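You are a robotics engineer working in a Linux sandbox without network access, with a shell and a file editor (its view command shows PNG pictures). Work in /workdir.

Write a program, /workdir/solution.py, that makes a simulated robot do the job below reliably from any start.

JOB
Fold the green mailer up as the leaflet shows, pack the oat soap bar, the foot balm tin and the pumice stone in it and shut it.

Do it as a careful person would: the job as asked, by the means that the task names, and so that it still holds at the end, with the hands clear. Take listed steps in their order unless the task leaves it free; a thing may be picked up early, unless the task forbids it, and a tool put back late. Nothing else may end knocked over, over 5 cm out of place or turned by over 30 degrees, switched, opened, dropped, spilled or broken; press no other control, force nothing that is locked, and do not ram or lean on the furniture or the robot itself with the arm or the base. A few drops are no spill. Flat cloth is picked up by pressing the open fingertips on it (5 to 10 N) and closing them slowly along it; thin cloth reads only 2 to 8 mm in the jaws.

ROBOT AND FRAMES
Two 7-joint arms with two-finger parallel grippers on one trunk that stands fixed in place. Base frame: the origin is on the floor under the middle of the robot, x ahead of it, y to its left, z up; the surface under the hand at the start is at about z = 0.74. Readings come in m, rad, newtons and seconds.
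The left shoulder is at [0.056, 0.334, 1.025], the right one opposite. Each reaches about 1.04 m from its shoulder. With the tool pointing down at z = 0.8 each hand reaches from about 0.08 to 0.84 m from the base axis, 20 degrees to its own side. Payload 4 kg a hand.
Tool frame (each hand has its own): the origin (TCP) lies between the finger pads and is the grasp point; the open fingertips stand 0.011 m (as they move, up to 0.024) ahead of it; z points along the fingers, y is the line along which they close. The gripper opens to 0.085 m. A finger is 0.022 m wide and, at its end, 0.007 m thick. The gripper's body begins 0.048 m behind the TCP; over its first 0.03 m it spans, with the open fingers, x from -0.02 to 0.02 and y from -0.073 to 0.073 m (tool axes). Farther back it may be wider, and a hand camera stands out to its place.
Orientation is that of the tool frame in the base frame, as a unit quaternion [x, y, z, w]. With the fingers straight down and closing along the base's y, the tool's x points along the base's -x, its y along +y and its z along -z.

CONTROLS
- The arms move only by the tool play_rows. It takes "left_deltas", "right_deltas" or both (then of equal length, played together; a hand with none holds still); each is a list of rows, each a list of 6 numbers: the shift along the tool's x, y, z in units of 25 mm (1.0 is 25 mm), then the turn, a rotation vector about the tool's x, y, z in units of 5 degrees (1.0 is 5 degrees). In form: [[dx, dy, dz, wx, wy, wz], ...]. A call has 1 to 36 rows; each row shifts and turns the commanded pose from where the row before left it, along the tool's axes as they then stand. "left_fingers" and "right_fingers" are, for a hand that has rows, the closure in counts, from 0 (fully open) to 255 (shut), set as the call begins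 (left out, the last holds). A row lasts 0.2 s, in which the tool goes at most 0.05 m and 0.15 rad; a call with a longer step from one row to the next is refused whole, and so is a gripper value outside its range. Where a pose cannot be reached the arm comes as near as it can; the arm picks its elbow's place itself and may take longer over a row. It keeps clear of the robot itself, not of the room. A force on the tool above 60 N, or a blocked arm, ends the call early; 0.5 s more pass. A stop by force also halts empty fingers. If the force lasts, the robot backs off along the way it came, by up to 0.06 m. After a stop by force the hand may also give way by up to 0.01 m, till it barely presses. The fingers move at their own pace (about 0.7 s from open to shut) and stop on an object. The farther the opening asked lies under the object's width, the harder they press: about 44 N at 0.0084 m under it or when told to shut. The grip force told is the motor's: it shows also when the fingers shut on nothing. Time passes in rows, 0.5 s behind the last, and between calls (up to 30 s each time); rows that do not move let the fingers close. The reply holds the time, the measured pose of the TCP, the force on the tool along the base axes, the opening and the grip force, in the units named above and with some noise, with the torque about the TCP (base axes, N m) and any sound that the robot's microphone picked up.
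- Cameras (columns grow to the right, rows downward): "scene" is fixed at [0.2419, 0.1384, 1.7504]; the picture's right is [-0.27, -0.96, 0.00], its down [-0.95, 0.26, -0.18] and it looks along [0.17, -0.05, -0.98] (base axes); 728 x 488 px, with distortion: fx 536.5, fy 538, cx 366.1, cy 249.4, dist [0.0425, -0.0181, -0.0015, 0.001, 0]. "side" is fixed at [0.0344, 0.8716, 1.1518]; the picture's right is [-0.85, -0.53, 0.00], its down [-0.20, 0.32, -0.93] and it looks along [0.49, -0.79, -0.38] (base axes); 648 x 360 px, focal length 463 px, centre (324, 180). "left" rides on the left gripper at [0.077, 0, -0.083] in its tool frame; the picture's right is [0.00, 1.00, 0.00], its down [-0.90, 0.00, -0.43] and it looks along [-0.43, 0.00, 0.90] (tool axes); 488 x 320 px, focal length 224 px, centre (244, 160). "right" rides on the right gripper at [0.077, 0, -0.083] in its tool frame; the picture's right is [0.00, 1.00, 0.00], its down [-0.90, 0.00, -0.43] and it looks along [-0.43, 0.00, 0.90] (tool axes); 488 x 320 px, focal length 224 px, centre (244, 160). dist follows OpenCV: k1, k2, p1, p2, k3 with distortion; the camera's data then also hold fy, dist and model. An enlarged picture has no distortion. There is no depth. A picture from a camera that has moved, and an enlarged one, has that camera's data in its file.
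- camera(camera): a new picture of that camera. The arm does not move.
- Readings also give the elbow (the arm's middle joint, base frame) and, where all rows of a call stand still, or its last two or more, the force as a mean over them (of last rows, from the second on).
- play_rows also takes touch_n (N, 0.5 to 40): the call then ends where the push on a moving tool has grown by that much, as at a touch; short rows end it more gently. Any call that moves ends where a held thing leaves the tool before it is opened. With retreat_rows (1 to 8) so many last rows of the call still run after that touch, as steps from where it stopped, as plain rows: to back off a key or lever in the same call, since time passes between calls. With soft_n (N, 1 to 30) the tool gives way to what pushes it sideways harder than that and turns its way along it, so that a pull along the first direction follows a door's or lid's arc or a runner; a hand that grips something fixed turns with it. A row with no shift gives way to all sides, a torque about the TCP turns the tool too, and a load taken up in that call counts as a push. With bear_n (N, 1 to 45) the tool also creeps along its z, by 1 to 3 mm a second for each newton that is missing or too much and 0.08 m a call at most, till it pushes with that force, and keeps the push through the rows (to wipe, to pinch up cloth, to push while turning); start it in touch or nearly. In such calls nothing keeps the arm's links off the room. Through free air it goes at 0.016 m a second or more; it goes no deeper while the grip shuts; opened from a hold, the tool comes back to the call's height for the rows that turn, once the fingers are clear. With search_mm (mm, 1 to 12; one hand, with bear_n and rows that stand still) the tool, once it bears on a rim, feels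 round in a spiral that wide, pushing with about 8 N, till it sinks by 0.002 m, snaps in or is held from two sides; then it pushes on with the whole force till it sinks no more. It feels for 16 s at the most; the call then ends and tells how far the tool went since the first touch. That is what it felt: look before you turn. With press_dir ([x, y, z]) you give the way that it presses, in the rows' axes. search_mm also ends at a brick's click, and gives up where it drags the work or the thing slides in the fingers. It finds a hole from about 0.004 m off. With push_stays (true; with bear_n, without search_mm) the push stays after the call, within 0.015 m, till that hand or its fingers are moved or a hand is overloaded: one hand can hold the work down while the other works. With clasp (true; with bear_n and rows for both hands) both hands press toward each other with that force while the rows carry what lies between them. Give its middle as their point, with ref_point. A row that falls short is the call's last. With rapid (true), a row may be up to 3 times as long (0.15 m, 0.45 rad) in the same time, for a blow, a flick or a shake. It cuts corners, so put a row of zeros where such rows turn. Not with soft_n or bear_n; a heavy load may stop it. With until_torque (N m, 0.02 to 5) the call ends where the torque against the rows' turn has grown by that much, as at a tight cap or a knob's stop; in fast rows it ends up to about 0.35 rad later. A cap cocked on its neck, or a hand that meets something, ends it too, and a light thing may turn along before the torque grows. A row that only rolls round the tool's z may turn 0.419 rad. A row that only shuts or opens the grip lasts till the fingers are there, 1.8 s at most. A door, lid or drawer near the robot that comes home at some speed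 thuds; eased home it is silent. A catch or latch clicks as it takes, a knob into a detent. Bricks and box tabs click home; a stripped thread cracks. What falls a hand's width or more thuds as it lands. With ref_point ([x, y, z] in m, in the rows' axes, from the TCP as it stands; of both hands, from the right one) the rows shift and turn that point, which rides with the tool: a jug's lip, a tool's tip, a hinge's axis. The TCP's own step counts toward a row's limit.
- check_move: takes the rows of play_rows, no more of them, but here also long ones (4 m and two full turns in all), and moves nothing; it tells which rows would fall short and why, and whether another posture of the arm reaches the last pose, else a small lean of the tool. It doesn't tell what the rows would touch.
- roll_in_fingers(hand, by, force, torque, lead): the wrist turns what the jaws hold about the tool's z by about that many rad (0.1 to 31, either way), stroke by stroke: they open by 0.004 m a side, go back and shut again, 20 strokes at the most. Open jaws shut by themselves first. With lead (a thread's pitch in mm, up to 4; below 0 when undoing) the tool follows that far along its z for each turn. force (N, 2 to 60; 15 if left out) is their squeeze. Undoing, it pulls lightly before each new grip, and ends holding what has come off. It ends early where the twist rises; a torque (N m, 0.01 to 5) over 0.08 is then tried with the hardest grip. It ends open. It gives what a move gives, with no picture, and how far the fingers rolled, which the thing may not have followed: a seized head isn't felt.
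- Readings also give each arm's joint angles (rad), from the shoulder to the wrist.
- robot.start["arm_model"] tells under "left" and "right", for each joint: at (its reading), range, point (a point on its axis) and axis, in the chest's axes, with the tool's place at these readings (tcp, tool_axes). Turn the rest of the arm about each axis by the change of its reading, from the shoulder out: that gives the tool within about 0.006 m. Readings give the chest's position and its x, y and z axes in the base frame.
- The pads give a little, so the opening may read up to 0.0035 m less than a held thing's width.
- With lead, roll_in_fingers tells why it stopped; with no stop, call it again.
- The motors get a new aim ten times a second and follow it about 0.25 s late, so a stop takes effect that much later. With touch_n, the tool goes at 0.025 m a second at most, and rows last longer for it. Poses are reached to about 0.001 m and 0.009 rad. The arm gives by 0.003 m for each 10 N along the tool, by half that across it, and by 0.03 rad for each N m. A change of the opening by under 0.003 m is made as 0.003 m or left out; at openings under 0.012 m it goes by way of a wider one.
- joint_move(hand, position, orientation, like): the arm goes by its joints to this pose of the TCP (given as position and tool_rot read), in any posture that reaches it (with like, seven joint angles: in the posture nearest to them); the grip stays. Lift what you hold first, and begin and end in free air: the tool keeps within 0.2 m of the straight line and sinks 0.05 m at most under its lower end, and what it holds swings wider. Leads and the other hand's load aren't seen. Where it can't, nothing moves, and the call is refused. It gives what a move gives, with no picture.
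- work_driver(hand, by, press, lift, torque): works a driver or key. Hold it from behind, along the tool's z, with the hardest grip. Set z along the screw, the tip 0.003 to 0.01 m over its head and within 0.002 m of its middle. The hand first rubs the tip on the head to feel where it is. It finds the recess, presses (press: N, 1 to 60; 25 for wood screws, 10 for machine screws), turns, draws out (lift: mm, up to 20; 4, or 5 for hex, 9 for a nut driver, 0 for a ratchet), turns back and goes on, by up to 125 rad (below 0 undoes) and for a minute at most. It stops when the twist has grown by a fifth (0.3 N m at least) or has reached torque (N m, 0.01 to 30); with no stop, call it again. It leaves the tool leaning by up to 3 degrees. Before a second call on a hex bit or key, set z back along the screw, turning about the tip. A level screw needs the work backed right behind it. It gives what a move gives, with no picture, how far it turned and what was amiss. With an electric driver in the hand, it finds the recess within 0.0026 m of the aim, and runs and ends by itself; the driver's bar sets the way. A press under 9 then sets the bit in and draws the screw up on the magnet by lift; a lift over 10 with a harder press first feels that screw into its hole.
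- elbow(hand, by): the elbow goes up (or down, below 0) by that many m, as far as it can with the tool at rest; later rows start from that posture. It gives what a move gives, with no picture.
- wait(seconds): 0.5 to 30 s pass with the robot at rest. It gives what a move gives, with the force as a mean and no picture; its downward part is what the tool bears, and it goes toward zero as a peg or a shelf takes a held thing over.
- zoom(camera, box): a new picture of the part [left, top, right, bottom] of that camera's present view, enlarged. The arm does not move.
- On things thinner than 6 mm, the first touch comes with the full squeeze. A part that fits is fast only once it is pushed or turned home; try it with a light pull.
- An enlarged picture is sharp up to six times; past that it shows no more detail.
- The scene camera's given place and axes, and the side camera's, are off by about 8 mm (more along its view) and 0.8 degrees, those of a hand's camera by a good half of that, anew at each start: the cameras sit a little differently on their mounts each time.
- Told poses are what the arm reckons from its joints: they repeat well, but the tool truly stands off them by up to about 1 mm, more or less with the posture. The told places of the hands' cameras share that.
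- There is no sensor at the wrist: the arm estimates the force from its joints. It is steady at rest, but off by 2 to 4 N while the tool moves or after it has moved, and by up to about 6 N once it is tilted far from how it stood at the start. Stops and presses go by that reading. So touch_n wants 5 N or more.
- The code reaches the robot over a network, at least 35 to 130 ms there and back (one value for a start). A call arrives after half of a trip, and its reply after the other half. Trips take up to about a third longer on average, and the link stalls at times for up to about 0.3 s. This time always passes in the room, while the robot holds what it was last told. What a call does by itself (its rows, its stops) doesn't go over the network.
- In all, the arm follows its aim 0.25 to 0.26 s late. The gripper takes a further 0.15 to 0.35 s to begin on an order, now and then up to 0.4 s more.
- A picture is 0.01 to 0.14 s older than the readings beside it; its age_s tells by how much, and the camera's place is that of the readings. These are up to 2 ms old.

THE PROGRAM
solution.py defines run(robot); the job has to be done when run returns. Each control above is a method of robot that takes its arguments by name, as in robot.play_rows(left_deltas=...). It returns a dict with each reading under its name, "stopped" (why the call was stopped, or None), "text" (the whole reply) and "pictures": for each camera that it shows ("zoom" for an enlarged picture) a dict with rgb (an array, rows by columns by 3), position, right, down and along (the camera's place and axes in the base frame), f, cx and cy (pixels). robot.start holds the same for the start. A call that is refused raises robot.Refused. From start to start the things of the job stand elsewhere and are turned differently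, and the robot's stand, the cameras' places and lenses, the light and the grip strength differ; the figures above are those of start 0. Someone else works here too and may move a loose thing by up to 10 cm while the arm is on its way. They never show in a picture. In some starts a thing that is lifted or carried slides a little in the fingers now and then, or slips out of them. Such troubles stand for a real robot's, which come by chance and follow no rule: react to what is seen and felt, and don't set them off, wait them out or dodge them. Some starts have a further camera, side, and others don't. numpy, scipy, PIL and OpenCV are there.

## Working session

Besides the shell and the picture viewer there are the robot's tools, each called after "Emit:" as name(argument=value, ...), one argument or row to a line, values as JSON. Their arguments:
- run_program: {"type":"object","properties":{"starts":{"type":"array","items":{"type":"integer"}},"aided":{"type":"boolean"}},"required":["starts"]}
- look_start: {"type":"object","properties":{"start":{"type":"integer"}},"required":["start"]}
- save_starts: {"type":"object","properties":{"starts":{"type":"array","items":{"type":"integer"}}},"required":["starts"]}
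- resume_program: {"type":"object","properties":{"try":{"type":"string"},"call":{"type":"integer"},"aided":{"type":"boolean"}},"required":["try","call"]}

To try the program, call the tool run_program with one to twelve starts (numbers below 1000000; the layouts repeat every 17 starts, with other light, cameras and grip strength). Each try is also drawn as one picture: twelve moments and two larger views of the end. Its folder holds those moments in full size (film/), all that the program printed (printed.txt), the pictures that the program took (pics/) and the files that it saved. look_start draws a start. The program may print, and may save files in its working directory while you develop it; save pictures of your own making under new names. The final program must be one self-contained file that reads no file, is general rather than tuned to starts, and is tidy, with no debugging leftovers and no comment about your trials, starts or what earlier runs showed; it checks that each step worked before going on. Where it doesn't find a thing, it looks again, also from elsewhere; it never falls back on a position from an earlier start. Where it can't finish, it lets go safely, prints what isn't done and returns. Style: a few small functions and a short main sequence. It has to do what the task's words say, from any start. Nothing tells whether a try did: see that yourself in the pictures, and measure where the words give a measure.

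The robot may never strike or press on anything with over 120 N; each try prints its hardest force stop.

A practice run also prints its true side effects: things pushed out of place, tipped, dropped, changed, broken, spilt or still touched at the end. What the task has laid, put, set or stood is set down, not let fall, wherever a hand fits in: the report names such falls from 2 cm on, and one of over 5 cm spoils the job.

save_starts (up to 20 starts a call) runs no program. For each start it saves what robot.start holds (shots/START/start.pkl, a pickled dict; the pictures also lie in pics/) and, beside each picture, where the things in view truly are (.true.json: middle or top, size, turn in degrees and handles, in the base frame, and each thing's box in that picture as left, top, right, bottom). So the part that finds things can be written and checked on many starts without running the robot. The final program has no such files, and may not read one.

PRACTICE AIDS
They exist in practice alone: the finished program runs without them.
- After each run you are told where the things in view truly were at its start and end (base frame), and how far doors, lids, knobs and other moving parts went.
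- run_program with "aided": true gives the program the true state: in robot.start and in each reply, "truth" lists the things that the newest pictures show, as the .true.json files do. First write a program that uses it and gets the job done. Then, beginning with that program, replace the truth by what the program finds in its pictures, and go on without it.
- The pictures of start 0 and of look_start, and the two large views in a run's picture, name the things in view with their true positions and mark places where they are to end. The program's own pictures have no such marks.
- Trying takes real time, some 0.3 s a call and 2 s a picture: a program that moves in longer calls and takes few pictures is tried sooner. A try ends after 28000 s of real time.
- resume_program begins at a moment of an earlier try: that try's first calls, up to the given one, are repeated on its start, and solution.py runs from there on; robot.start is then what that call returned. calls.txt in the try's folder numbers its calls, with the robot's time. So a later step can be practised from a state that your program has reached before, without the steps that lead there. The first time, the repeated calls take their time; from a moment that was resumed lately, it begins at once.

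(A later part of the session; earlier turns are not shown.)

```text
truly, at the end (base frame, m): green mailer middle [0.444, 0.218, 0.741], turned -83.0 degrees; oat soap bar middle [0.453, 0.172, 0.754], turned -174.0 degrees; green mailer inside top [0.448, 0.219, 0.743], turned -83.0 degrees; foot balm tin middle [0.426, 0.217, 0.754], turned 102.0 degrees; pumice stone middle [0.445, 0.269, 0.754], turned -173.0 degrees; green mailer right wall top middle [0.455, 0.134, 0.799], turned to 92.8 degrees (shut 90.0, open 0.0); green mailer lid middle [0.445, 0.218, 0.797], turned to 91.3 degrees (shut 90.0, open 0.0); green mailer front wall middle [0.39, 0.211, 0.77], turned to 89.3 degrees (shut 90.0, open 0.0); green mailer tuck flap middle [0.393, 0.212, 0.769], turned to 88.2 degrees (shut 90.0, open 0.0); green mailer right front ear middle [0.425, 0.13, 0.769], turned to 89.5 degrees (shut 90.0, open 0.0); green mailer right lid wing middle [0.455, 0.142, 0.776], turned to 88.9 degrees (shut 90.0, open 0.0); green mailer right inner wall middle [0.455, 0.138, 0.771], turned to 86.5 degrees (shut 90.0, open 0.0); green mailer right outer wall middle [0.456, 0.131, 0.771], turned to 89.5 degrees (shut 90.0, open 0.0); green mailer left wall top middle [0.433, 0.303, 0.799], turned to 91.9 degrees (shut 90.0, open 0.0); green mailer right back ear middle [0.485, 0.138, 0.769], turned to 89.5 degrees (shut 90.0, open 0.0); green mailer back wall middle [0.497, 0.225, 0.771], turned to 91.1 degrees (shut 90.0, open 0.0)
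truly, parts that move: green mailer left lid wing turns from 90 (shut) to 0 (open) degrees: 0 at the start, -1 to 150.7 on the way, 89.6 at the end; green mailer left back ear turns from 90 (shut) to 0 (open) degrees: 0 at the start, 0 to 160.2 on the way, 89.5 at the end; green mailer left inner wall turns from 90 (shut) to 0 (open) degrees: 0 at the start, 0 to 107.1 on the way, 87.4 at the end; green mailer left wall top turns from 90 (shut) to 0 (open) degrees: 0 at the start, -0.2 to 99.5 on the way, 91.9 at the end; green mailer left outer wall turns from 90 (shut) to 0 (open) degrees: -0 at the start, -0 to 90.4 on the way, 89.5 at the end; green mailer lid turns from 90 (shut) to 0 (open) degrees: -0 at the start, -0 to 91.3 on the way, 91.3 at the end; green mailer back wall turns from 90 (shut) to 0 (open) degrees: -0 at the start, -0 to 91.3 on the way, 91.1 at the end; green mailer tuck flap turns from 90 (shut) to 0 (open) degrees: -0 at the start, -2.2 to 116.6 on the way, 88.2 at the end
The mailer is folded, packed and shut.

start 177: the program ran to its end; ended at 506 s after 326 calls; force stops 0; side effects: none; picture: runs/077_start177/film.png
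truly, at the start (base frame, m): green mailer middle [0.377, 0.326, 0.741], turned -72.0 degrees; oat soap bar middle [0.405, -0.039, 0.755], turned -89.0 degrees; green mailer inside top [0.381, 0.327, 0.743], turned -72.0 degrees; foot balm tin middle [0.483, -0.038, 0.754], turned -89.0 degrees; pumice stone middle [0.561, -0.037, 0.755], turned -89.0 degrees; green mailer left lid wing middle [0.503, 0.471, 0.741], turned to 0.0 degrees (shut 90.0, open 0.0); gift tray middle [0.483, -0.038, 0.746], turned -89.0 degrees; green mailer tuck flap middle [0.607, 0.402, 0.741], turned to -0.0 degrees (shut 90.0, open 0.0); green mailer lid middle [0.533, 0.377, 0.741], turned to -0.0 degrees (shut 90.0, open 0.0); green mailer left back ear middle [0.421, 0.455, 0.741], turned to 0.0 degrees (shut 90.0, open 0.0); green mailer back wall middle [0.456, 0.352, 0.741], turned to -0.0 degrees (shut 90.0, open 0.0); green mailer right inner wall middle [0.434, 0.153, 0.741], turned to 0.0 degrees (shut 90.0, open 0.0); green mailer left outer wall middle [0.341, 0.438, 0.741], turned to -0.0 degrees (shut 90.0, open 0.0); green mailer right lid wing middle [0.565, 0.284, 0.741], turned to 0.0 degrees (shut 90.0, open 0.0); green mailer left wall top middle [0.33, 0.468, 0.741], turned to 0.0 degrees (shut 90.0, open 0.0); green mailer right wall top middle [0.424, 0.184, 0.741], turned to 0.0 degrees (shut 90.0, open 0.0)
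truly, at the end (base frame, m): green mailer middle [0.483, 0.223, 0.741], turned -84.0 degrees; oat soap bar middle [0.492, 0.173, 0.754], turned 6.0 degrees; green mailer inside top [0.487, 0.224, 0.743], turned -84.0 degrees; foot balm tin middle [0.465, 0.221, 0.754], turned -83.0 degrees; pumice stone middle [0.476, 0.269, 0.754], turned 7.0 degrees; green mailer right wall top middle [0.492, 0.138, 0.799], turned to 92.7 degrees (shut 90.0, open 0.0); green mailer lid middle [0.484, 0.223, 0.797], turned to 91.4 degrees (shut 90.0, open 0.0); green mailer front wall middle [0.429, 0.218, 0.77], turned to 89.3 degrees (shut 90.0, open 0.0); green mailer tuck flap middle [0.432, 0.218, 0.769], turned to 88.1 degrees (shut 90.0, open 0.0); green mailer right front ear middle [0.461, 0.135, 0.769], turned to 89.5 degrees (shut 90.0, open 0.0); green mailer right lid wing middle [0.492, 0.146, 0.776], turned to 88.9 degrees (shut 90.0, open 0.0); green mailer right inner wall middle [0.492, 0.142, 0.771], turned to 86.6 degrees (shut 90.0, open 0.0); green mailer right outer wall middle [0.492, 0.135, 0.771], turned to 89.5 degrees (shut 90.0, open 0.0); green mailer left wall top middle [0.475, 0.308, 0.799], turned to 91.7 degrees (shut 90.0, open 0.0); green mailer right back ear middle [0.521, 0.142, 0.769], turned to 89.5 degrees (shut 90.0, open 0.0); green mailer left outer wall middle [0.474, 0.311, 0.771], turned to 89.5 degrees (shut 90.0, open 0.0)
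truly, parts that move: green mailer left lid wing turns from 90 (shut) to 0 (open) degrees: 0 at the start, -0.2 to 152.7 on the way, 90.9 at the end; green mailer tuck flap turns from 90 (shut) to 0 (open) degrees: -0 at the start, -0.2 to 116.9 on the way, 88.1 at the end; green mailer lid turns from 90 (shut) to 0 (open) degrees: -0 at the start, -0 to 91.4 on the way, 91.4 at the end; green mailer left back ear turns from 90 (shut) to 0 (open) degrees: 0 at the start, 0 to 163.1 on the way, 89.5 at the end; green mailer back wall turns from 90 (shut) to 0 (open) degrees: -0 at the start, -0 to 91.3 on the way, 91.3 at the end; green mailer right inner wall turns from 90 (shut) to 0 (open) degrees: 0 at the start, 0 to 109.2 on the way, 86.6 at the end; green mailer left outer wall turns from 90 (shut) to 0 (open) degrees: -0 at the start, -0 to 90.4 on the way, 89.5 at the end; green mailer right lid wing turns from 90 (shut) to 0 (open) degrees: 0 at the start, 0 to 124.9 on the way, 88.9 at the end
The mailer is folded, packed and shut.

start 178: the program ran to its end; ended at 461 s after 330 calls; force stops 0; side effects: none; picture: runs/077_start178/film.png
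truly, at the start (base frame, m): green mailer middle [0.476, 0.163, 0.741], turned -70.0 degrees; oat soap bar middle [0.563, -0.139, 0.755], turned 87.0 degrees; green mailer inside top [0.48, 0.164, 0.743], turned -70.0 degrees; foot balm tin middle [0.485, -0.135, 0.754], turned 87.0 degrees; pumice stone middle [0.407, -0.132, 0.755], turned 87.0 degrees; green mailer left back ear middle [0.515, 0.293, 0.741], turned to 0.0 degrees (shut 90.0, open 0.0); green mailer left outer wall middle [0.436, 0.273, 0.741], turned to -0.0 degrees (shut 90.0, open 0.0); green mailer back wall middle [0.554, 0.191, 0.741], turned to -0.0 degrees (shut 90.0, open 0.0); green mailer left wall top middle [0.425, 0.304, 0.741], turned to 0.0 degrees (shut 90.0, open 0.0); gift tray middle [0.485, -0.135, 0.746], turned 87.0 degrees; green mailer left inner wall middle [0.414, 0.334, 0.741], turned to 0.0 degrees (shut 90.0, open 0.0); green mailer left front ear middle [0.362, 0.237, 0.741], turned to -0.0 degrees (shut 90.0, open 0.0); green mailer left lid wing middle [0.597, 0.311, 0.741], turned to 0.0 degrees (shut 90.0, open 0.0); green mailer front wall middle [0.398, 0.135, 0.741], turned to 0.0 degrees (shut 90.0, open 0.0); green mailer lid middle [0.63, 0.219, 0.741], turned to -0.0 degrees (shut 90.0, open 0.0); green mailer right back ear middle [0.59, 0.089, 0.741], turned to 0.0 degrees (shut 90.0, open 0.0)
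truly, at the end (base frame, m): green mailer middle [0.466, 0.209, 0.741], turned -88.0 degrees; oat soap bar middle [0.47, 0.158, 0.754], turned -179.0 degrees; green mailer inside top [0.47, 0.209, 0.743], turned -88.0 degrees; foot balm tin middle [0.447, 0.207, 0.754], turned 89.0 degrees; pumice stone middle [0.467, 0.256, 0.754], turned -178.0 degrees; green mailer right wall top middle [0.469, 0.124, 0.799], turned to 92.9 degrees (shut 90.0, open 0.0); green mailer lid middle [0.466, 0.209, 0.797], turned to 91.4 degrees (shut 90.0, open 0.0); green mailer front wall middle [0.412, 0.207, 0.77], turned to 89.3 degrees (shut 90.0, open 0.0); green mailer tuck flap middle [0.415, 0.207, 0.769], turned to 88.1 degrees (shut 90.0, open 0.0); green mailer right front ear middle [0.439, 0.123, 0.769], turned to 89.5 degrees (shut 90.0, open 0.0); green mailer right lid wing middle [0.47, 0.132, 0.776], turned to 88.9 degrees (shut 90.0, open 0.0); green mailer right inner wall middle [0.469, 0.128, 0.771], turned to 86.4 degrees (shut 90.0, open 0.0); green mailer right outer wall middle [0.469, 0.121, 0.771], turned to 89.5 degrees (shut 90.0, open 0.0); green mailer left wall top middle [0.462, 0.294, 0.799], turned to 92.3 degrees (shut 90.0, open 0.0); green mailer right back ear middle [0.499, 0.125, 0.769], turned to 89.5 degrees (shut 90.0, open 0.0); green mailer back wall middle [0.519, 0.211, 0.771], turned to 91.1 degrees (shut 90.0, open 0.0)
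truly, parts that move: green mailer left back ear turns from 90 (shut) to 0 (open) degrees: 0 at the start, 0 to 161.9 on the way, 89.5 at the end; green mailer left outer wall turns from 90 (shut) to 0 (open) degrees: -0 at the start, -0 to 90.4 on the way, 89.5 at the end; green mailer back wall turns from 90 (shut) to 0 (open) degrees: -0 at the start, -0 to 92.6 on the way, 91.1 at the end; green mailer left wall top turns from 90 (shut) to 0 (open) degrees: 0 at the start, 0 to 99.4 on the way, 92.3 at the end; green mailer left inner wall turns from 90 (shut) to 0 (open) degrees: 0 at the start, 0 to 99.2 on the way, 87 at the end; green mailer left front ear turns from 90 (shut) to 0 (open) degrees: -0 at the start, -0 to 162.4 on the way, 89.5 at the end; green mailer left lid wing turns from 90 (shut) to 0 (open) degrees: 0 at the start, -0.9 to 147.7 on the way, 88.9 at the end; green mailer front wall turns from 90 (shut) to 0 (open) degrees: 0 at the start, 0 to 92.5 on the way, 89.3 at the end
The mailer is folded, packed and shut.

start 179: the program ran to its end; ended at 533 s after 343 calls; force stops 0; side effects: none; picture: runs/077_start179/film.png
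truly, at the start (base frame, m): green mailer middle [0.391, 0.302, 0.741], turned -108.0 degrees; oat soap bar middle [0.518, -0.055, 0.755], turned 138.0 degrees; green mailer inside top [0.395, 0.301, 0.743], turned -108.0 degrees; foot balm tin middle [0.466, -0.113, 0.754], turned 138.0 degrees; pumice stone middle [0.414, -0.171, 0.755], turned 138.0 degrees; gift tray middle [0.466, -0.113, 0.746], turned 138.0 degrees; green mailer left back ear middle [0.502, 0.38, 0.741], turned to 0.0 degrees (shut 90.0, open 0.0); green mailer left wall top middle [0.437, 0.445, 0.741], turned to 0.0 degrees (shut 90.0, open 0.0); green mailer left inner wall middle [0.447, 0.475, 0.741], turned to 0.0 degrees (shut 90.0, open 0.0); green mailer left outer wall middle [0.427, 0.414, 0.741], turned to -0.0 degrees (shut 90.0, open 0.0); green mailer left lid wing middle [0.578, 0.344, 0.741], turned to 0.0 degrees (shut 90.0, open 0.0); green mailer right lid wing middle [0.517, 0.157, 0.741], turned to 0.0 degrees (shut 90.0, open 0.0); green mailer back wall middle [0.47, 0.276, 0.741], turned to -0.0 degrees (shut 90.0, open 0.0); green mailer left front ear middle [0.347, 0.431, 0.741], turned to -0.0 degrees (shut 90.0, open 0.0); green mailer lid middle [0.547, 0.251, 0.741], turned to -0.0 degrees (shut 90.0, open 0.0); green mailer right back ear middle [0.434, 0.174, 0.741], turned to 0.0 degrees (shut 90.0, open 0.0)
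truly, at the end (base frame, m): green mailer middle [0.479, 0.213, 0.741], turned -86.0 degrees; oat soap bar middle [0.488, 0.164, 0.754], turned -175.0 degrees; green mailer inside top [0.483, 0.213, 0.743], turned -86.0 degrees; foot balm tin middle [0.46, 0.211, 0.754], turned 147.0 degrees; pumice stone middle [0.477, 0.262, 0.754], turned -177.0 degrees; green mailer right wall top middle [0.485, 0.128, 0.799], turned to 92.8 degrees (shut 90.0, open 0.0); green mailer lid middle [0.48, 0.213, 0.798], turned to 90.7 degrees (shut 90.0, open 0.0); green mailer tuck flap middle [0.428, 0.209, 0.771], turned to 88.9 degrees (shut 90.0, open 0.0); green mailer front wall middle [0.425, 0.209, 0.77], turned to 89.3 degrees (shut 90.0, open 0.0); green mailer right front ear middle [0.455, 0.126, 0.769], turned to 89.5 degrees (shut 90.0, open 0.0); green mailer right lid wing middle [0.485, 0.136, 0.777], turned to 88.9 degrees (shut 90.0, open 0.0); green mailer right inner wall middle [0.485, 0.132, 0.771], turned to 86.4 degrees (shut 90.0, open 0.0); green mailer right outer wall middle [0.485, 0.124, 0.771], turned to 89.5 degrees (shut 90.0, open 0.0); green mailer left wall top middle [0.473, 0.298, 0.8], turned to 89.0 degrees (shut 90.0, open 0.0); green mailer right back ear middle [0.515, 0.13, 0.769], turned to 89.5 degrees (shut 90.0, open 0.0); green mailer left outer wall middle [0.473, 0.301, 0.771], turned to 89.5 degrees (shut 90.0, open 0.0)
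truly, parts that move: green mailer left back ear turns from 90 (shut) to 0 (open) degrees: 0 at the start, 0 to 165.9 on the way, 89.5 at the end; green mailer left wall top turns from 90 (shut) to 0 (open) degrees: 0 at the start, 0 to 99.2 on the way, 89 at the end; green mailer left inner wall turns from 90 (shut) to 0 (open) degrees: 0 at the start, 0 to 108.3 on the way, 90.3 at the end; green mailer left outer wall turns from 90 (shut) to 0 (open) degrees: -0 at the start, -0 to 90.4 on the way, 89.5 at the end; green mailer left lid wing turns from 90 (shut) to 0 (open) degrees: 0 at the start, -0.1 to 147.1 on the way, 88.9 at the end; green mailer right lid wing turns from 90 (shut) to 0 (open) degrees: 0 at the start, 0 to 130.3 on the way, 88.9 at the end; green mailer back wall turns from 90 (shut) to 0 (open) degrees: -0 at the start, -0 to 91.3 on the way, 91.1 at the end; green mailer left front ear turns from 90 (shut) to 0 (open) degrees: -0 at the start, -0 to 163.4 on the way, 89.5 at the end
The mailer is folded, packed and shut.

start 180: the program ran to its end; ended at 485 s after 322 calls; force stops 0; side effects: none; picture: runs/077_start180/film.png
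truly, at the start (base frame, m): green mailer middle [0.488, 0.269, 0.741], turned -62.0 degrees; oat soap bar middle [0.441, -0.127, 0.755], turned -91.0 degrees; green mailer inside top [0.492, 0.271, 0.743], turned -62.0 degrees; foot balm tin middle [0.519, -0.128, 0.754], turned -91.0 degrees; pumice stone middle [0.597, -0.129, 0.755], turned -91.0 degrees; green mailer back wall middle [0.562, 0.309, 0.741], turned to -0.0 degrees (shut 90.0, open 0.0); gift tray middle [0.519, -0.128, 0.746], turned -91.0 degrees; green mailer lid middle [0.633, 0.347, 0.741], turned to -0.0 degrees (shut 90.0, open 0.0); green mailer right back ear middle [0.612, 0.212, 0.741], turned to 0.0 degrees (shut 90.0, open 0.0); green mailer left back ear middle [0.509, 0.404, 0.741], turned to 0.0 degrees (shut 90.0, open 0.0); green mailer right lid wing middle [0.68, 0.261, 0.741], turned to 0.0 degrees (shut 90.0, open 0.0); green mailer right outer wall middle [0.544, 0.166, 0.741], turned to -0.0 degrees (shut 90.0, open 0.0); green mailer left lid wing middle [0.587, 0.434, 0.741], turned to 0.0 degrees (shut 90.0, open 0.0); green mailer left outer wall middle [0.433, 0.373, 0.741], turned to -0.0 degrees (shut 90.0, open 0.0); green mailer front wall middle [0.416, 0.23, 0.741], turned to 0.0 degrees (shut 90.0, open 0.0); green mailer right wall top middle [0.56, 0.137, 0.741], turned to 0.0 degrees (shut 90.0, open 0.0)
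truly, at the end (base frame, m): green mailer middle [0.464, 0.228, 0.741], turned -84.0 degrees; oat soap bar middle [0.471, 0.177, 0.754], turned 5.0 degrees; green mailer inside top [0.468, 0.228, 0.743], turned -84.0 degrees; foot balm tin middle [0.443, 0.224, 0.754], turned -92.0 degrees; pumice stone middle [0.459, 0.273, 0.754], turned 7.0 degrees; green mailer right wall top middle [0.473, 0.143, 0.799], turned to 92.9 degrees (shut 90.0, open 0.0); green mailer lid middle [0.464, 0.228, 0.799], turned to 89.6 degrees (shut 90.0, open 0.0); green mailer tuck flap middle [0.413, 0.222, 0.773], turned to 90.0 degrees (shut 90.0, open 0.0); green mailer right lid wing middle [0.472, 0.151, 0.778], turned to 88.9 degrees (shut 90.0, open 0.0); green mailer front wall middle [0.41, 0.222, 0.77], turned to 89.2 degrees (shut 90.0, open 0.0); green mailer right front ear middle [0.442, 0.14, 0.769], turned to 89.5 degrees (shut 90.0, open 0.0); green mailer right inner wall middle [0.472, 0.147, 0.771], turned to 86.4 degrees (shut 90.0, open 0.0); green mailer right outer wall middle [0.473, 0.139, 0.771], turned to 89.5 degrees (shut 90.0, open 0.0); green mailer left wall top middle [0.455, 0.312, 0.799], turned to 92.7 degrees (shut 90.0, open 0.0); green mailer right back ear middle [0.502, 0.146, 0.769], turned to 89.5 degrees (shut 90.0, open 0.0); green mailer left outer wall middle [0.455, 0.316, 0.771], turned to 89.5 degrees (shut 90.0, open 0.0)
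truly, parts that move: green mailer back wall turns from 90 (shut) to 0 (open) degrees: -0 at the start, -0 to 91.3 on the way, 91.3 at the end; green mailer lid turns from 90 (shut) to 0 (open) degrees: -0 at the start, -1.6 to 89.6 on the way, 89.6 at the end; green mailer right back ear turns from 90 (shut) to 0 (open) degrees: 0 at the start, 0 to 160 on the way, 89.5 at the end; green mailer left back ear turns from 90 (shut) to 0 (open) degrees: 0 at the start, 0 to 166.9 on the way, 89.5 at the end; green mailer right lid wing turns from 90 (shut) to 0 (open) degrees: 0 at the start, 0 to 130.4 on the way, 88.9 at the end; green mailer right outer wall turns from 90 (shut) to 0 (open) degrees: -0 at the start, -0 to 90.5 on the way, 89.5 at the end; green mailer left lid wing turns from 90 (shut) to 0 (open) degrees: 0 at the start, -0.8 to 158.5 on the way, 94.4 at the end; green mailer left outer wall turns from 90 (shut) to 0 (open) degrees: -0 at the start, -0 to 90.4 on the way, 89.5 at the end
The mailer is folded, packed and shut.

start 181: the program ran to its end; ended at 460 s after 320 calls; force stops 0; side effects: none; picture: runs/077_start181/film.png
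truly, at the start (base frame, m): green mailer middle [0.39, 0.211, 0.741], turned -80.0 degrees; oat soap bar middle [0.353, -0.134, 0.755], turned -92.0 degrees; green mailer inside top [0.394, 0.212, 0.743], turned -80.0 degrees; foot balm tin middle [0.431, -0.137, 0.754], turned -92.0 degrees; pumice stone middle [0.509, -0.14, 0.755], turned -92.0 degrees; gift tray middle [0.431, -0.137, 0.746], turned -92.0 degrees; green mailer left lid wing middle [0.535, 0.337, 0.741], turned to 0.0 degrees (shut 90.0, open 0.0); green mailer lid middle [0.552, 0.24, 0.741], turned to -0.0 degrees (shut 90.0, open 0.0); green mailer left back ear middle [0.452, 0.332, 0.741], turned to 0.0 degrees (shut 90.0, open 0.0); green mailer tuck flap middle [0.629, 0.254, 0.741], turned to -0.0 degrees (shut 90.0, open 0.0); green mailer back wall middle [0.472, 0.226, 0.741], turned to -0.0 degrees (shut 90.0, open 0.0); green mailer right inner wall middle [0.423, 0.032, 0.741], turned to 0.0 degrees (shut 90.0, open 0.0); green mailer left outer wall middle [0.37, 0.327, 0.741], turned to -0.0 degrees (shut 90.0, open 0.0); green mailer right lid wing middle [0.57, 0.144, 0.741], turned to 0.0 degrees (shut 90.0, open 0.0); green mailer left wall top middle [0.364, 0.358, 0.741], turned to 0.0 degrees (shut 90.0, open 0.0); green mailer left inner wall middle [0.358, 0.39, 0.741], turned to 0.0 degrees (shut 90.0, open 0.0)
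truly, at the end (base frame, m): green mailer middle [0.438, 0.211, 0.741], turned -87.0 degrees; oat soap bar middle [0.444, 0.161, 0.754], turned 3.0 degrees; green mailer inside top [0.442, 0.211, 0.743], turned -87.0 degrees; foot balm tin middle [0.42, 0.209, 0.754], turned -90.0 degrees; pumice stone middle [0.439, 0.257, 0.754], turned 3.0 degrees; green mailer right wall top middle [0.442, 0.126, 0.799], turned to 92.7 degrees (shut 90.0, open 0.0); green mailer lid middle [0.438, 0.211, 0.798], turned to 90.7 degrees (shut 90.0, open 0.0); green mailer tuck flap middle [0.386, 0.208, 0.771], turned to 88.8 degrees (shut 90.0, open 0.0); green mailer front wall middle [0.383, 0.208, 0.77], turned to 89.3 degrees (shut 90.0, open 0.0); green mailer right front ear middle [0.412, 0.124, 0.769], turned to 89.5 degrees (shut 90.0, open 0.0); green mailer right lid wing middle [0.442, 0.134, 0.777], turned to 88.9 degrees (shut 90.0, open 0.0); green mailer right inner wall middle [0.442, 0.13, 0.771], turned to 86.6 degrees (shut 90.0, open 0.0); green mailer right outer wall middle [0.442, 0.123, 0.771], turned to 89.5 degrees (shut 90.0, open 0.0); green mailer left wall top middle [0.433, 0.296, 0.799], turned to 92.7 degrees (shut 90.0, open 0.0); green mailer right back ear middle [0.472, 0.128, 0.769], turned to 89.5 degrees (shut 90.0, open 0.0); green mailer left outer wall middle [0.433, 0.299, 0.771], turned to 89.5 degrees (shut 90.0, open 0.0)
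truly, parts that move: green mailer left lid wing turns from 90 (shut) to 0 (open) degrees: 0 at the start, -0.6 to 150.1 on the way, 89 at the end; green mailer lid turns from 90 (shut) to 0 (open) degrees: -0 at the start, -1.1 to 90.7 on the way, 90.7 at the end; green mailer left back ear turns from 90 (shut) to 0 (open) degrees: 0 at the start, 0 to 165.5 on the way, 89.5 at the end; green mailer tuck flap turns from 90 (shut) to 0 (open) degrees: -0 at the start, -1.3 to 117.9 on the way, 88.8 at the end; green mailer back wall turns from 90 (shut) to 0 (open) degrees: -0 at the start, -0 to 91.3 on the way, 91.1 at the end; green mailer right inner wall turns from 90 (shut) to 0 (open) degrees: 0 at the start, 0 to 108.8 on the way, 86.6 at the end; green mailer left outer wall turns from 90 (shut) to 0 (open) degrees: -0 at the start, -0 to 90.4 on the way, 89.5 at the end; green mailer right lid wing turns from 90 (shut) to 0 (open) degrees: 0 at the start, 0 to 129.6 on the way, 88.9 at the end
The mailer is folded, packed and shut.

start 182: the program ran to its end; ended at 489 s after 326 calls; force stops 0; side effects: none; picture: runs/077_start182/film.png
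truly, at the start (base frame, m): green mailer middle [0.434, 0.227, 0.741], turned -168.0 degrees; oat soap bar middle [0.384, -0.142, 0.755], turned -115.0 degrees; green mailer inside top [0.435, 0.223, 0.743], turned -168.0 degrees; foot balm tin middle [0.455, -0.176, 0.754], turned -115.0 degrees; pumice stone middle [0.526, -0.209, 0.755], turned -115.0 degrees; gift tray middle [0.455, -0.176, 0.746], turned -115.0 degrees; green mailer back wall middle [0.452, 0.145, 0.741], turned to -0.0 degrees (shut 90.0, open 0.0); green mailer right back ear middle [0.345, 0.124, 0.741], turned to 0.0 degrees (shut 90.0, open 0.0); green mailer lid middle [0.469, 0.066, 0.741], turned to -0.0 degrees (shut 90.0, open 0.0); green mailer right outer wall middle [0.319, 0.202, 0.741], turned to -0.0 degrees (shut 90.0, open 0.0); green mailer left back ear middle [0.558, 0.17, 0.741], turned to 0.0 degrees (shut 90.0, open 0.0); green mailer right lid wing middle [0.373, 0.045, 0.741], turned to 0.0 degrees (shut 90.0, open 0.0); green mailer front wall middle [0.417, 0.307, 0.741], turned to 0.0 degrees (shut 90.0, open 0.0); green mailer right wall top middle [0.288, 0.195, 0.741], turned to -0.0 degrees (shut 90.0, open 0.0); green mailer left outer wall middle [0.549, 0.251, 0.741], turned to -0.0 degrees (shut 90.0, open 0.0); green mailer left lid wing middle [0.565, 0.086, 0.741], turned to 0.0 degrees (shut 90.0, open 0.0)
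truly, at the end (base frame, m): green mailer middle [0.436, 0.216, 0.741], turned -86.0 degrees; oat soap bar middle [0.443, 0.165, 0.754], turned 3.0 degrees; green mailer inside top [0.44, 0.216, 0.743], turned -86.0 degrees; foot balm tin middle [0.418, 0.214, 0.754], turned -112.0 degrees; pumice stone middle [0.434, 0.263, 0.754], turned 5.0 degrees; green mailer right wall top middle [0.442, 0.131, 0.799], turned to 92.4 degrees (shut 90.0, open 0.0); green mailer lid middle [0.437, 0.216, 0.798], turned to 90.4 degrees (shut 90.0, open 0.0); green mailer tuck flap middle [0.385, 0.212, 0.771], turned to 89.1 degrees (shut 90.0, open 0.0); green mailer front wall middle [0.382, 0.212, 0.77], turned to 89.2 degrees (shut 90.0, open 0.0); green mailer right front ear middle [0.412, 0.129, 0.769], turned to 89.5 degrees (shut 90.0, open 0.0); green mailer right lid wing middle [0.442, 0.139, 0.777], turned to 88.9 degrees (shut 90.0, open 0.0); green mailer right inner wall middle [0.442, 0.135, 0.771], turned to 86.9 degrees (shut 90.0, open 0.0); green mailer right outer wall middle [0.443, 0.128, 0.771], turned to 89.5 degrees (shut 90.0, open 0.0); green mailer left wall top middle [0.43, 0.301, 0.799], turned to 92.8 degrees (shut 90.0, open 0.0); green mailer right back ear middle [0.472, 0.133, 0.769], turned to 89.5 degrees (shut 90.0, open 0.0); green mailer left outer wall middle [0.43, 0.304, 0.771], turned to 89.5 degrees (shut 90.0, open 0.0)
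truly, parts that move: green mailer back wall turns from 90 (shut) to 0 (open) degrees: -0 at the start, -0 to 91.3 on the way, 91.1 at the end; green mailer right back ear turns from 90 (shut) to 0 (open) degrees: 0 at the start, 0 to 159.1 on the way, 89.5 at the end; green mailer lid turns from 90 (shut) to 0 (open) degrees: -0 at the start, -0.9 to 90.4 on the way, 90.4 at the end; green mailer right outer wall turns from 90 (shut) to 0 (open) degrees: -0 at the start, -0 to 90.5 on the way, 89.5 at the end; green mailer left back ear turns from 90 (shut) to 0 (open) degrees: 0 at the start, 0 to 160.2 on the way, 89.5 at the end; green mailer right lid wing turns from 90 (shut) to 0 (open) degrees: 0 at the start, 0 to 129.8 on the way, 88.9 at the end; green mailer front wall turns from 90 (shut) to 0 (open) degrees: 0 at the start, 0 to 90.6 on the way, 89.2 at the end; green mailer right wall top turns from 90 (shut) to 0 (open) degrees: -0 at the start, -0 to 99.4 on the way, 92.4 at the end
The mailer is folded, packed and shut.
```

```bash
cd /workdir && cmp solution.py dev/sol077.py && echo "same file as tested" && grep -n -i -E "truth|open\(|pickle|debug|todo" solution.py; cat runs/077_start1*/printed.txt | sort | uniq -c; python3 - <<'E'
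import glob
from PIL import Image, ImageDraw
ds=sorted(glob.glob('runs/077_start*'))
M=Image.new('RGB',(4*400,3*262))
for i,d in enumerate(ds):
    ps=sorted(glob.glob(d+'/pics/*right*.png'))
    im=Image.open(ps[-1]).convert('RGB') if ps else Image.open(d+'/film.png').convert('RGB').crop((655,600,1265,1000))
    im=im.resize((400,262)); ImageDraw.Draw(im).text((4,4),d[-3:],fill=(255,0,0)); M.paste(im,(400*(i%4),262*(i//4)))
M.save('/tmp/ends.png')
E
```

```text
same file as tested
     12 The mailer is folded, packed and shut.
```

View /tmp/ends.png

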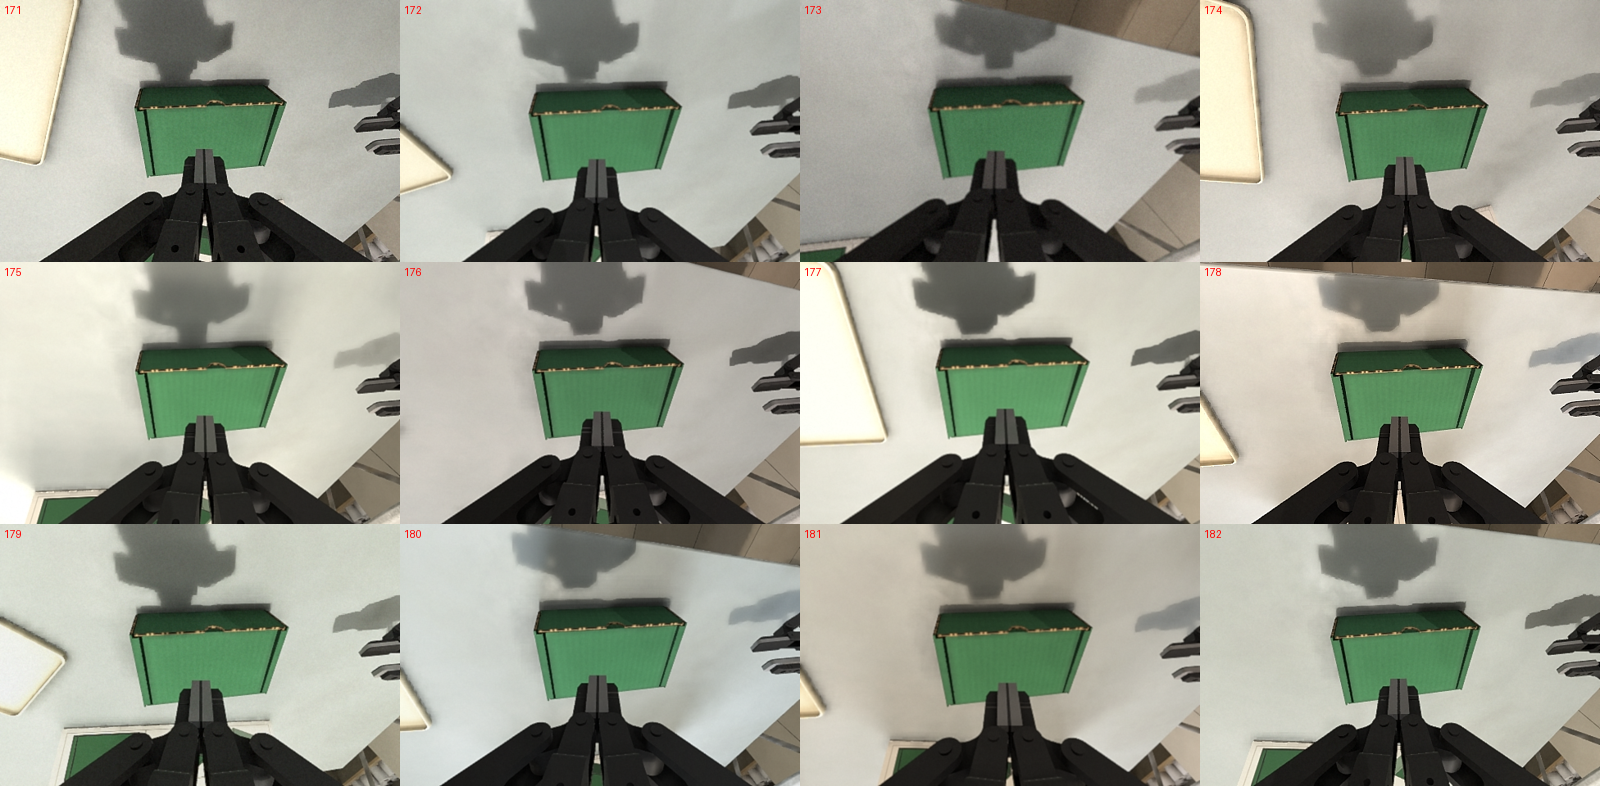

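```bash
cd /workdir && for d in runs/*_start1[0-2][0-9]; do if [ ! -e $d/log.txt ] && [ -e $d/printed.txt ]; then echo "$(basename $d): $(tail -1 $d/printed.txt | cut -c1-130)"; fi; done
```

```text
041_start101: The mailer is folded, packed and shut.
041_start102: The mailer is folded, packed and shut.
041_start103: Stopped: the mailer is not seen as it should be. Not done: raise back, raise front, fold right ears, fold left ears, stand walls, 
041_start104: The mailer is folded, packed and shut.
041_start105: Stopped: the tuck flap is not in the fingers. Not done: fold wings, tuck in, shut lid
041_start106: The mailer is folded, packed and shut.
041_start107: The mailer is folded, packed and shut.
041_start108: The mailer is folded, packed and shut.
041_start109: The mailer is folded, packed and shut.
041_start110: The mailer is folded, packed and shut.
051_start119: The mailer is folded, packed and shut.
051_start120: The mailer is folded, packed and shut.
051_start121: Stopped: the mailer is not seen as it should be. Not done: finish box, hold lid, pack, bend tuck, fold wings, tuck in, shut lid
051_start122: The hands are not clear: a pose is out of reach
051_start123: The mailer is folded, packed and shut.
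051_start124: The mailer is folded, packed and shut.
051_start125: The mailer is folded, packed and shut.
051_start126: The mailer is folded, packed and shut.
051_start127: The mailer is folded, packed and shut.
051_start128: The mailer is folded, packed and shut.
052_start121: KeyError: 'centre'
053_start121: [('right front ear', 90), ('right back ear', 90), ('right outer wall', 0), ('right wall top', 0), ('right lid wing', 0), ('front w
054_start121: [('left inner wall', 61), ('left wall top', 69), ('right front ear', 91), ('left outer wall', 90), ('right back ear', 91), ('left 
055_start121: [('left inner wall', 114), ('left outer wall', 90), ('left front ear', 90), ('right front ear', 91), ('left wall top', 66), ('righ
056_start122: chest axes: [[1.0, 0.0, 0.0], [0.0, 1.0, 0.0], [0.0, 0.0, 1.0]]
```

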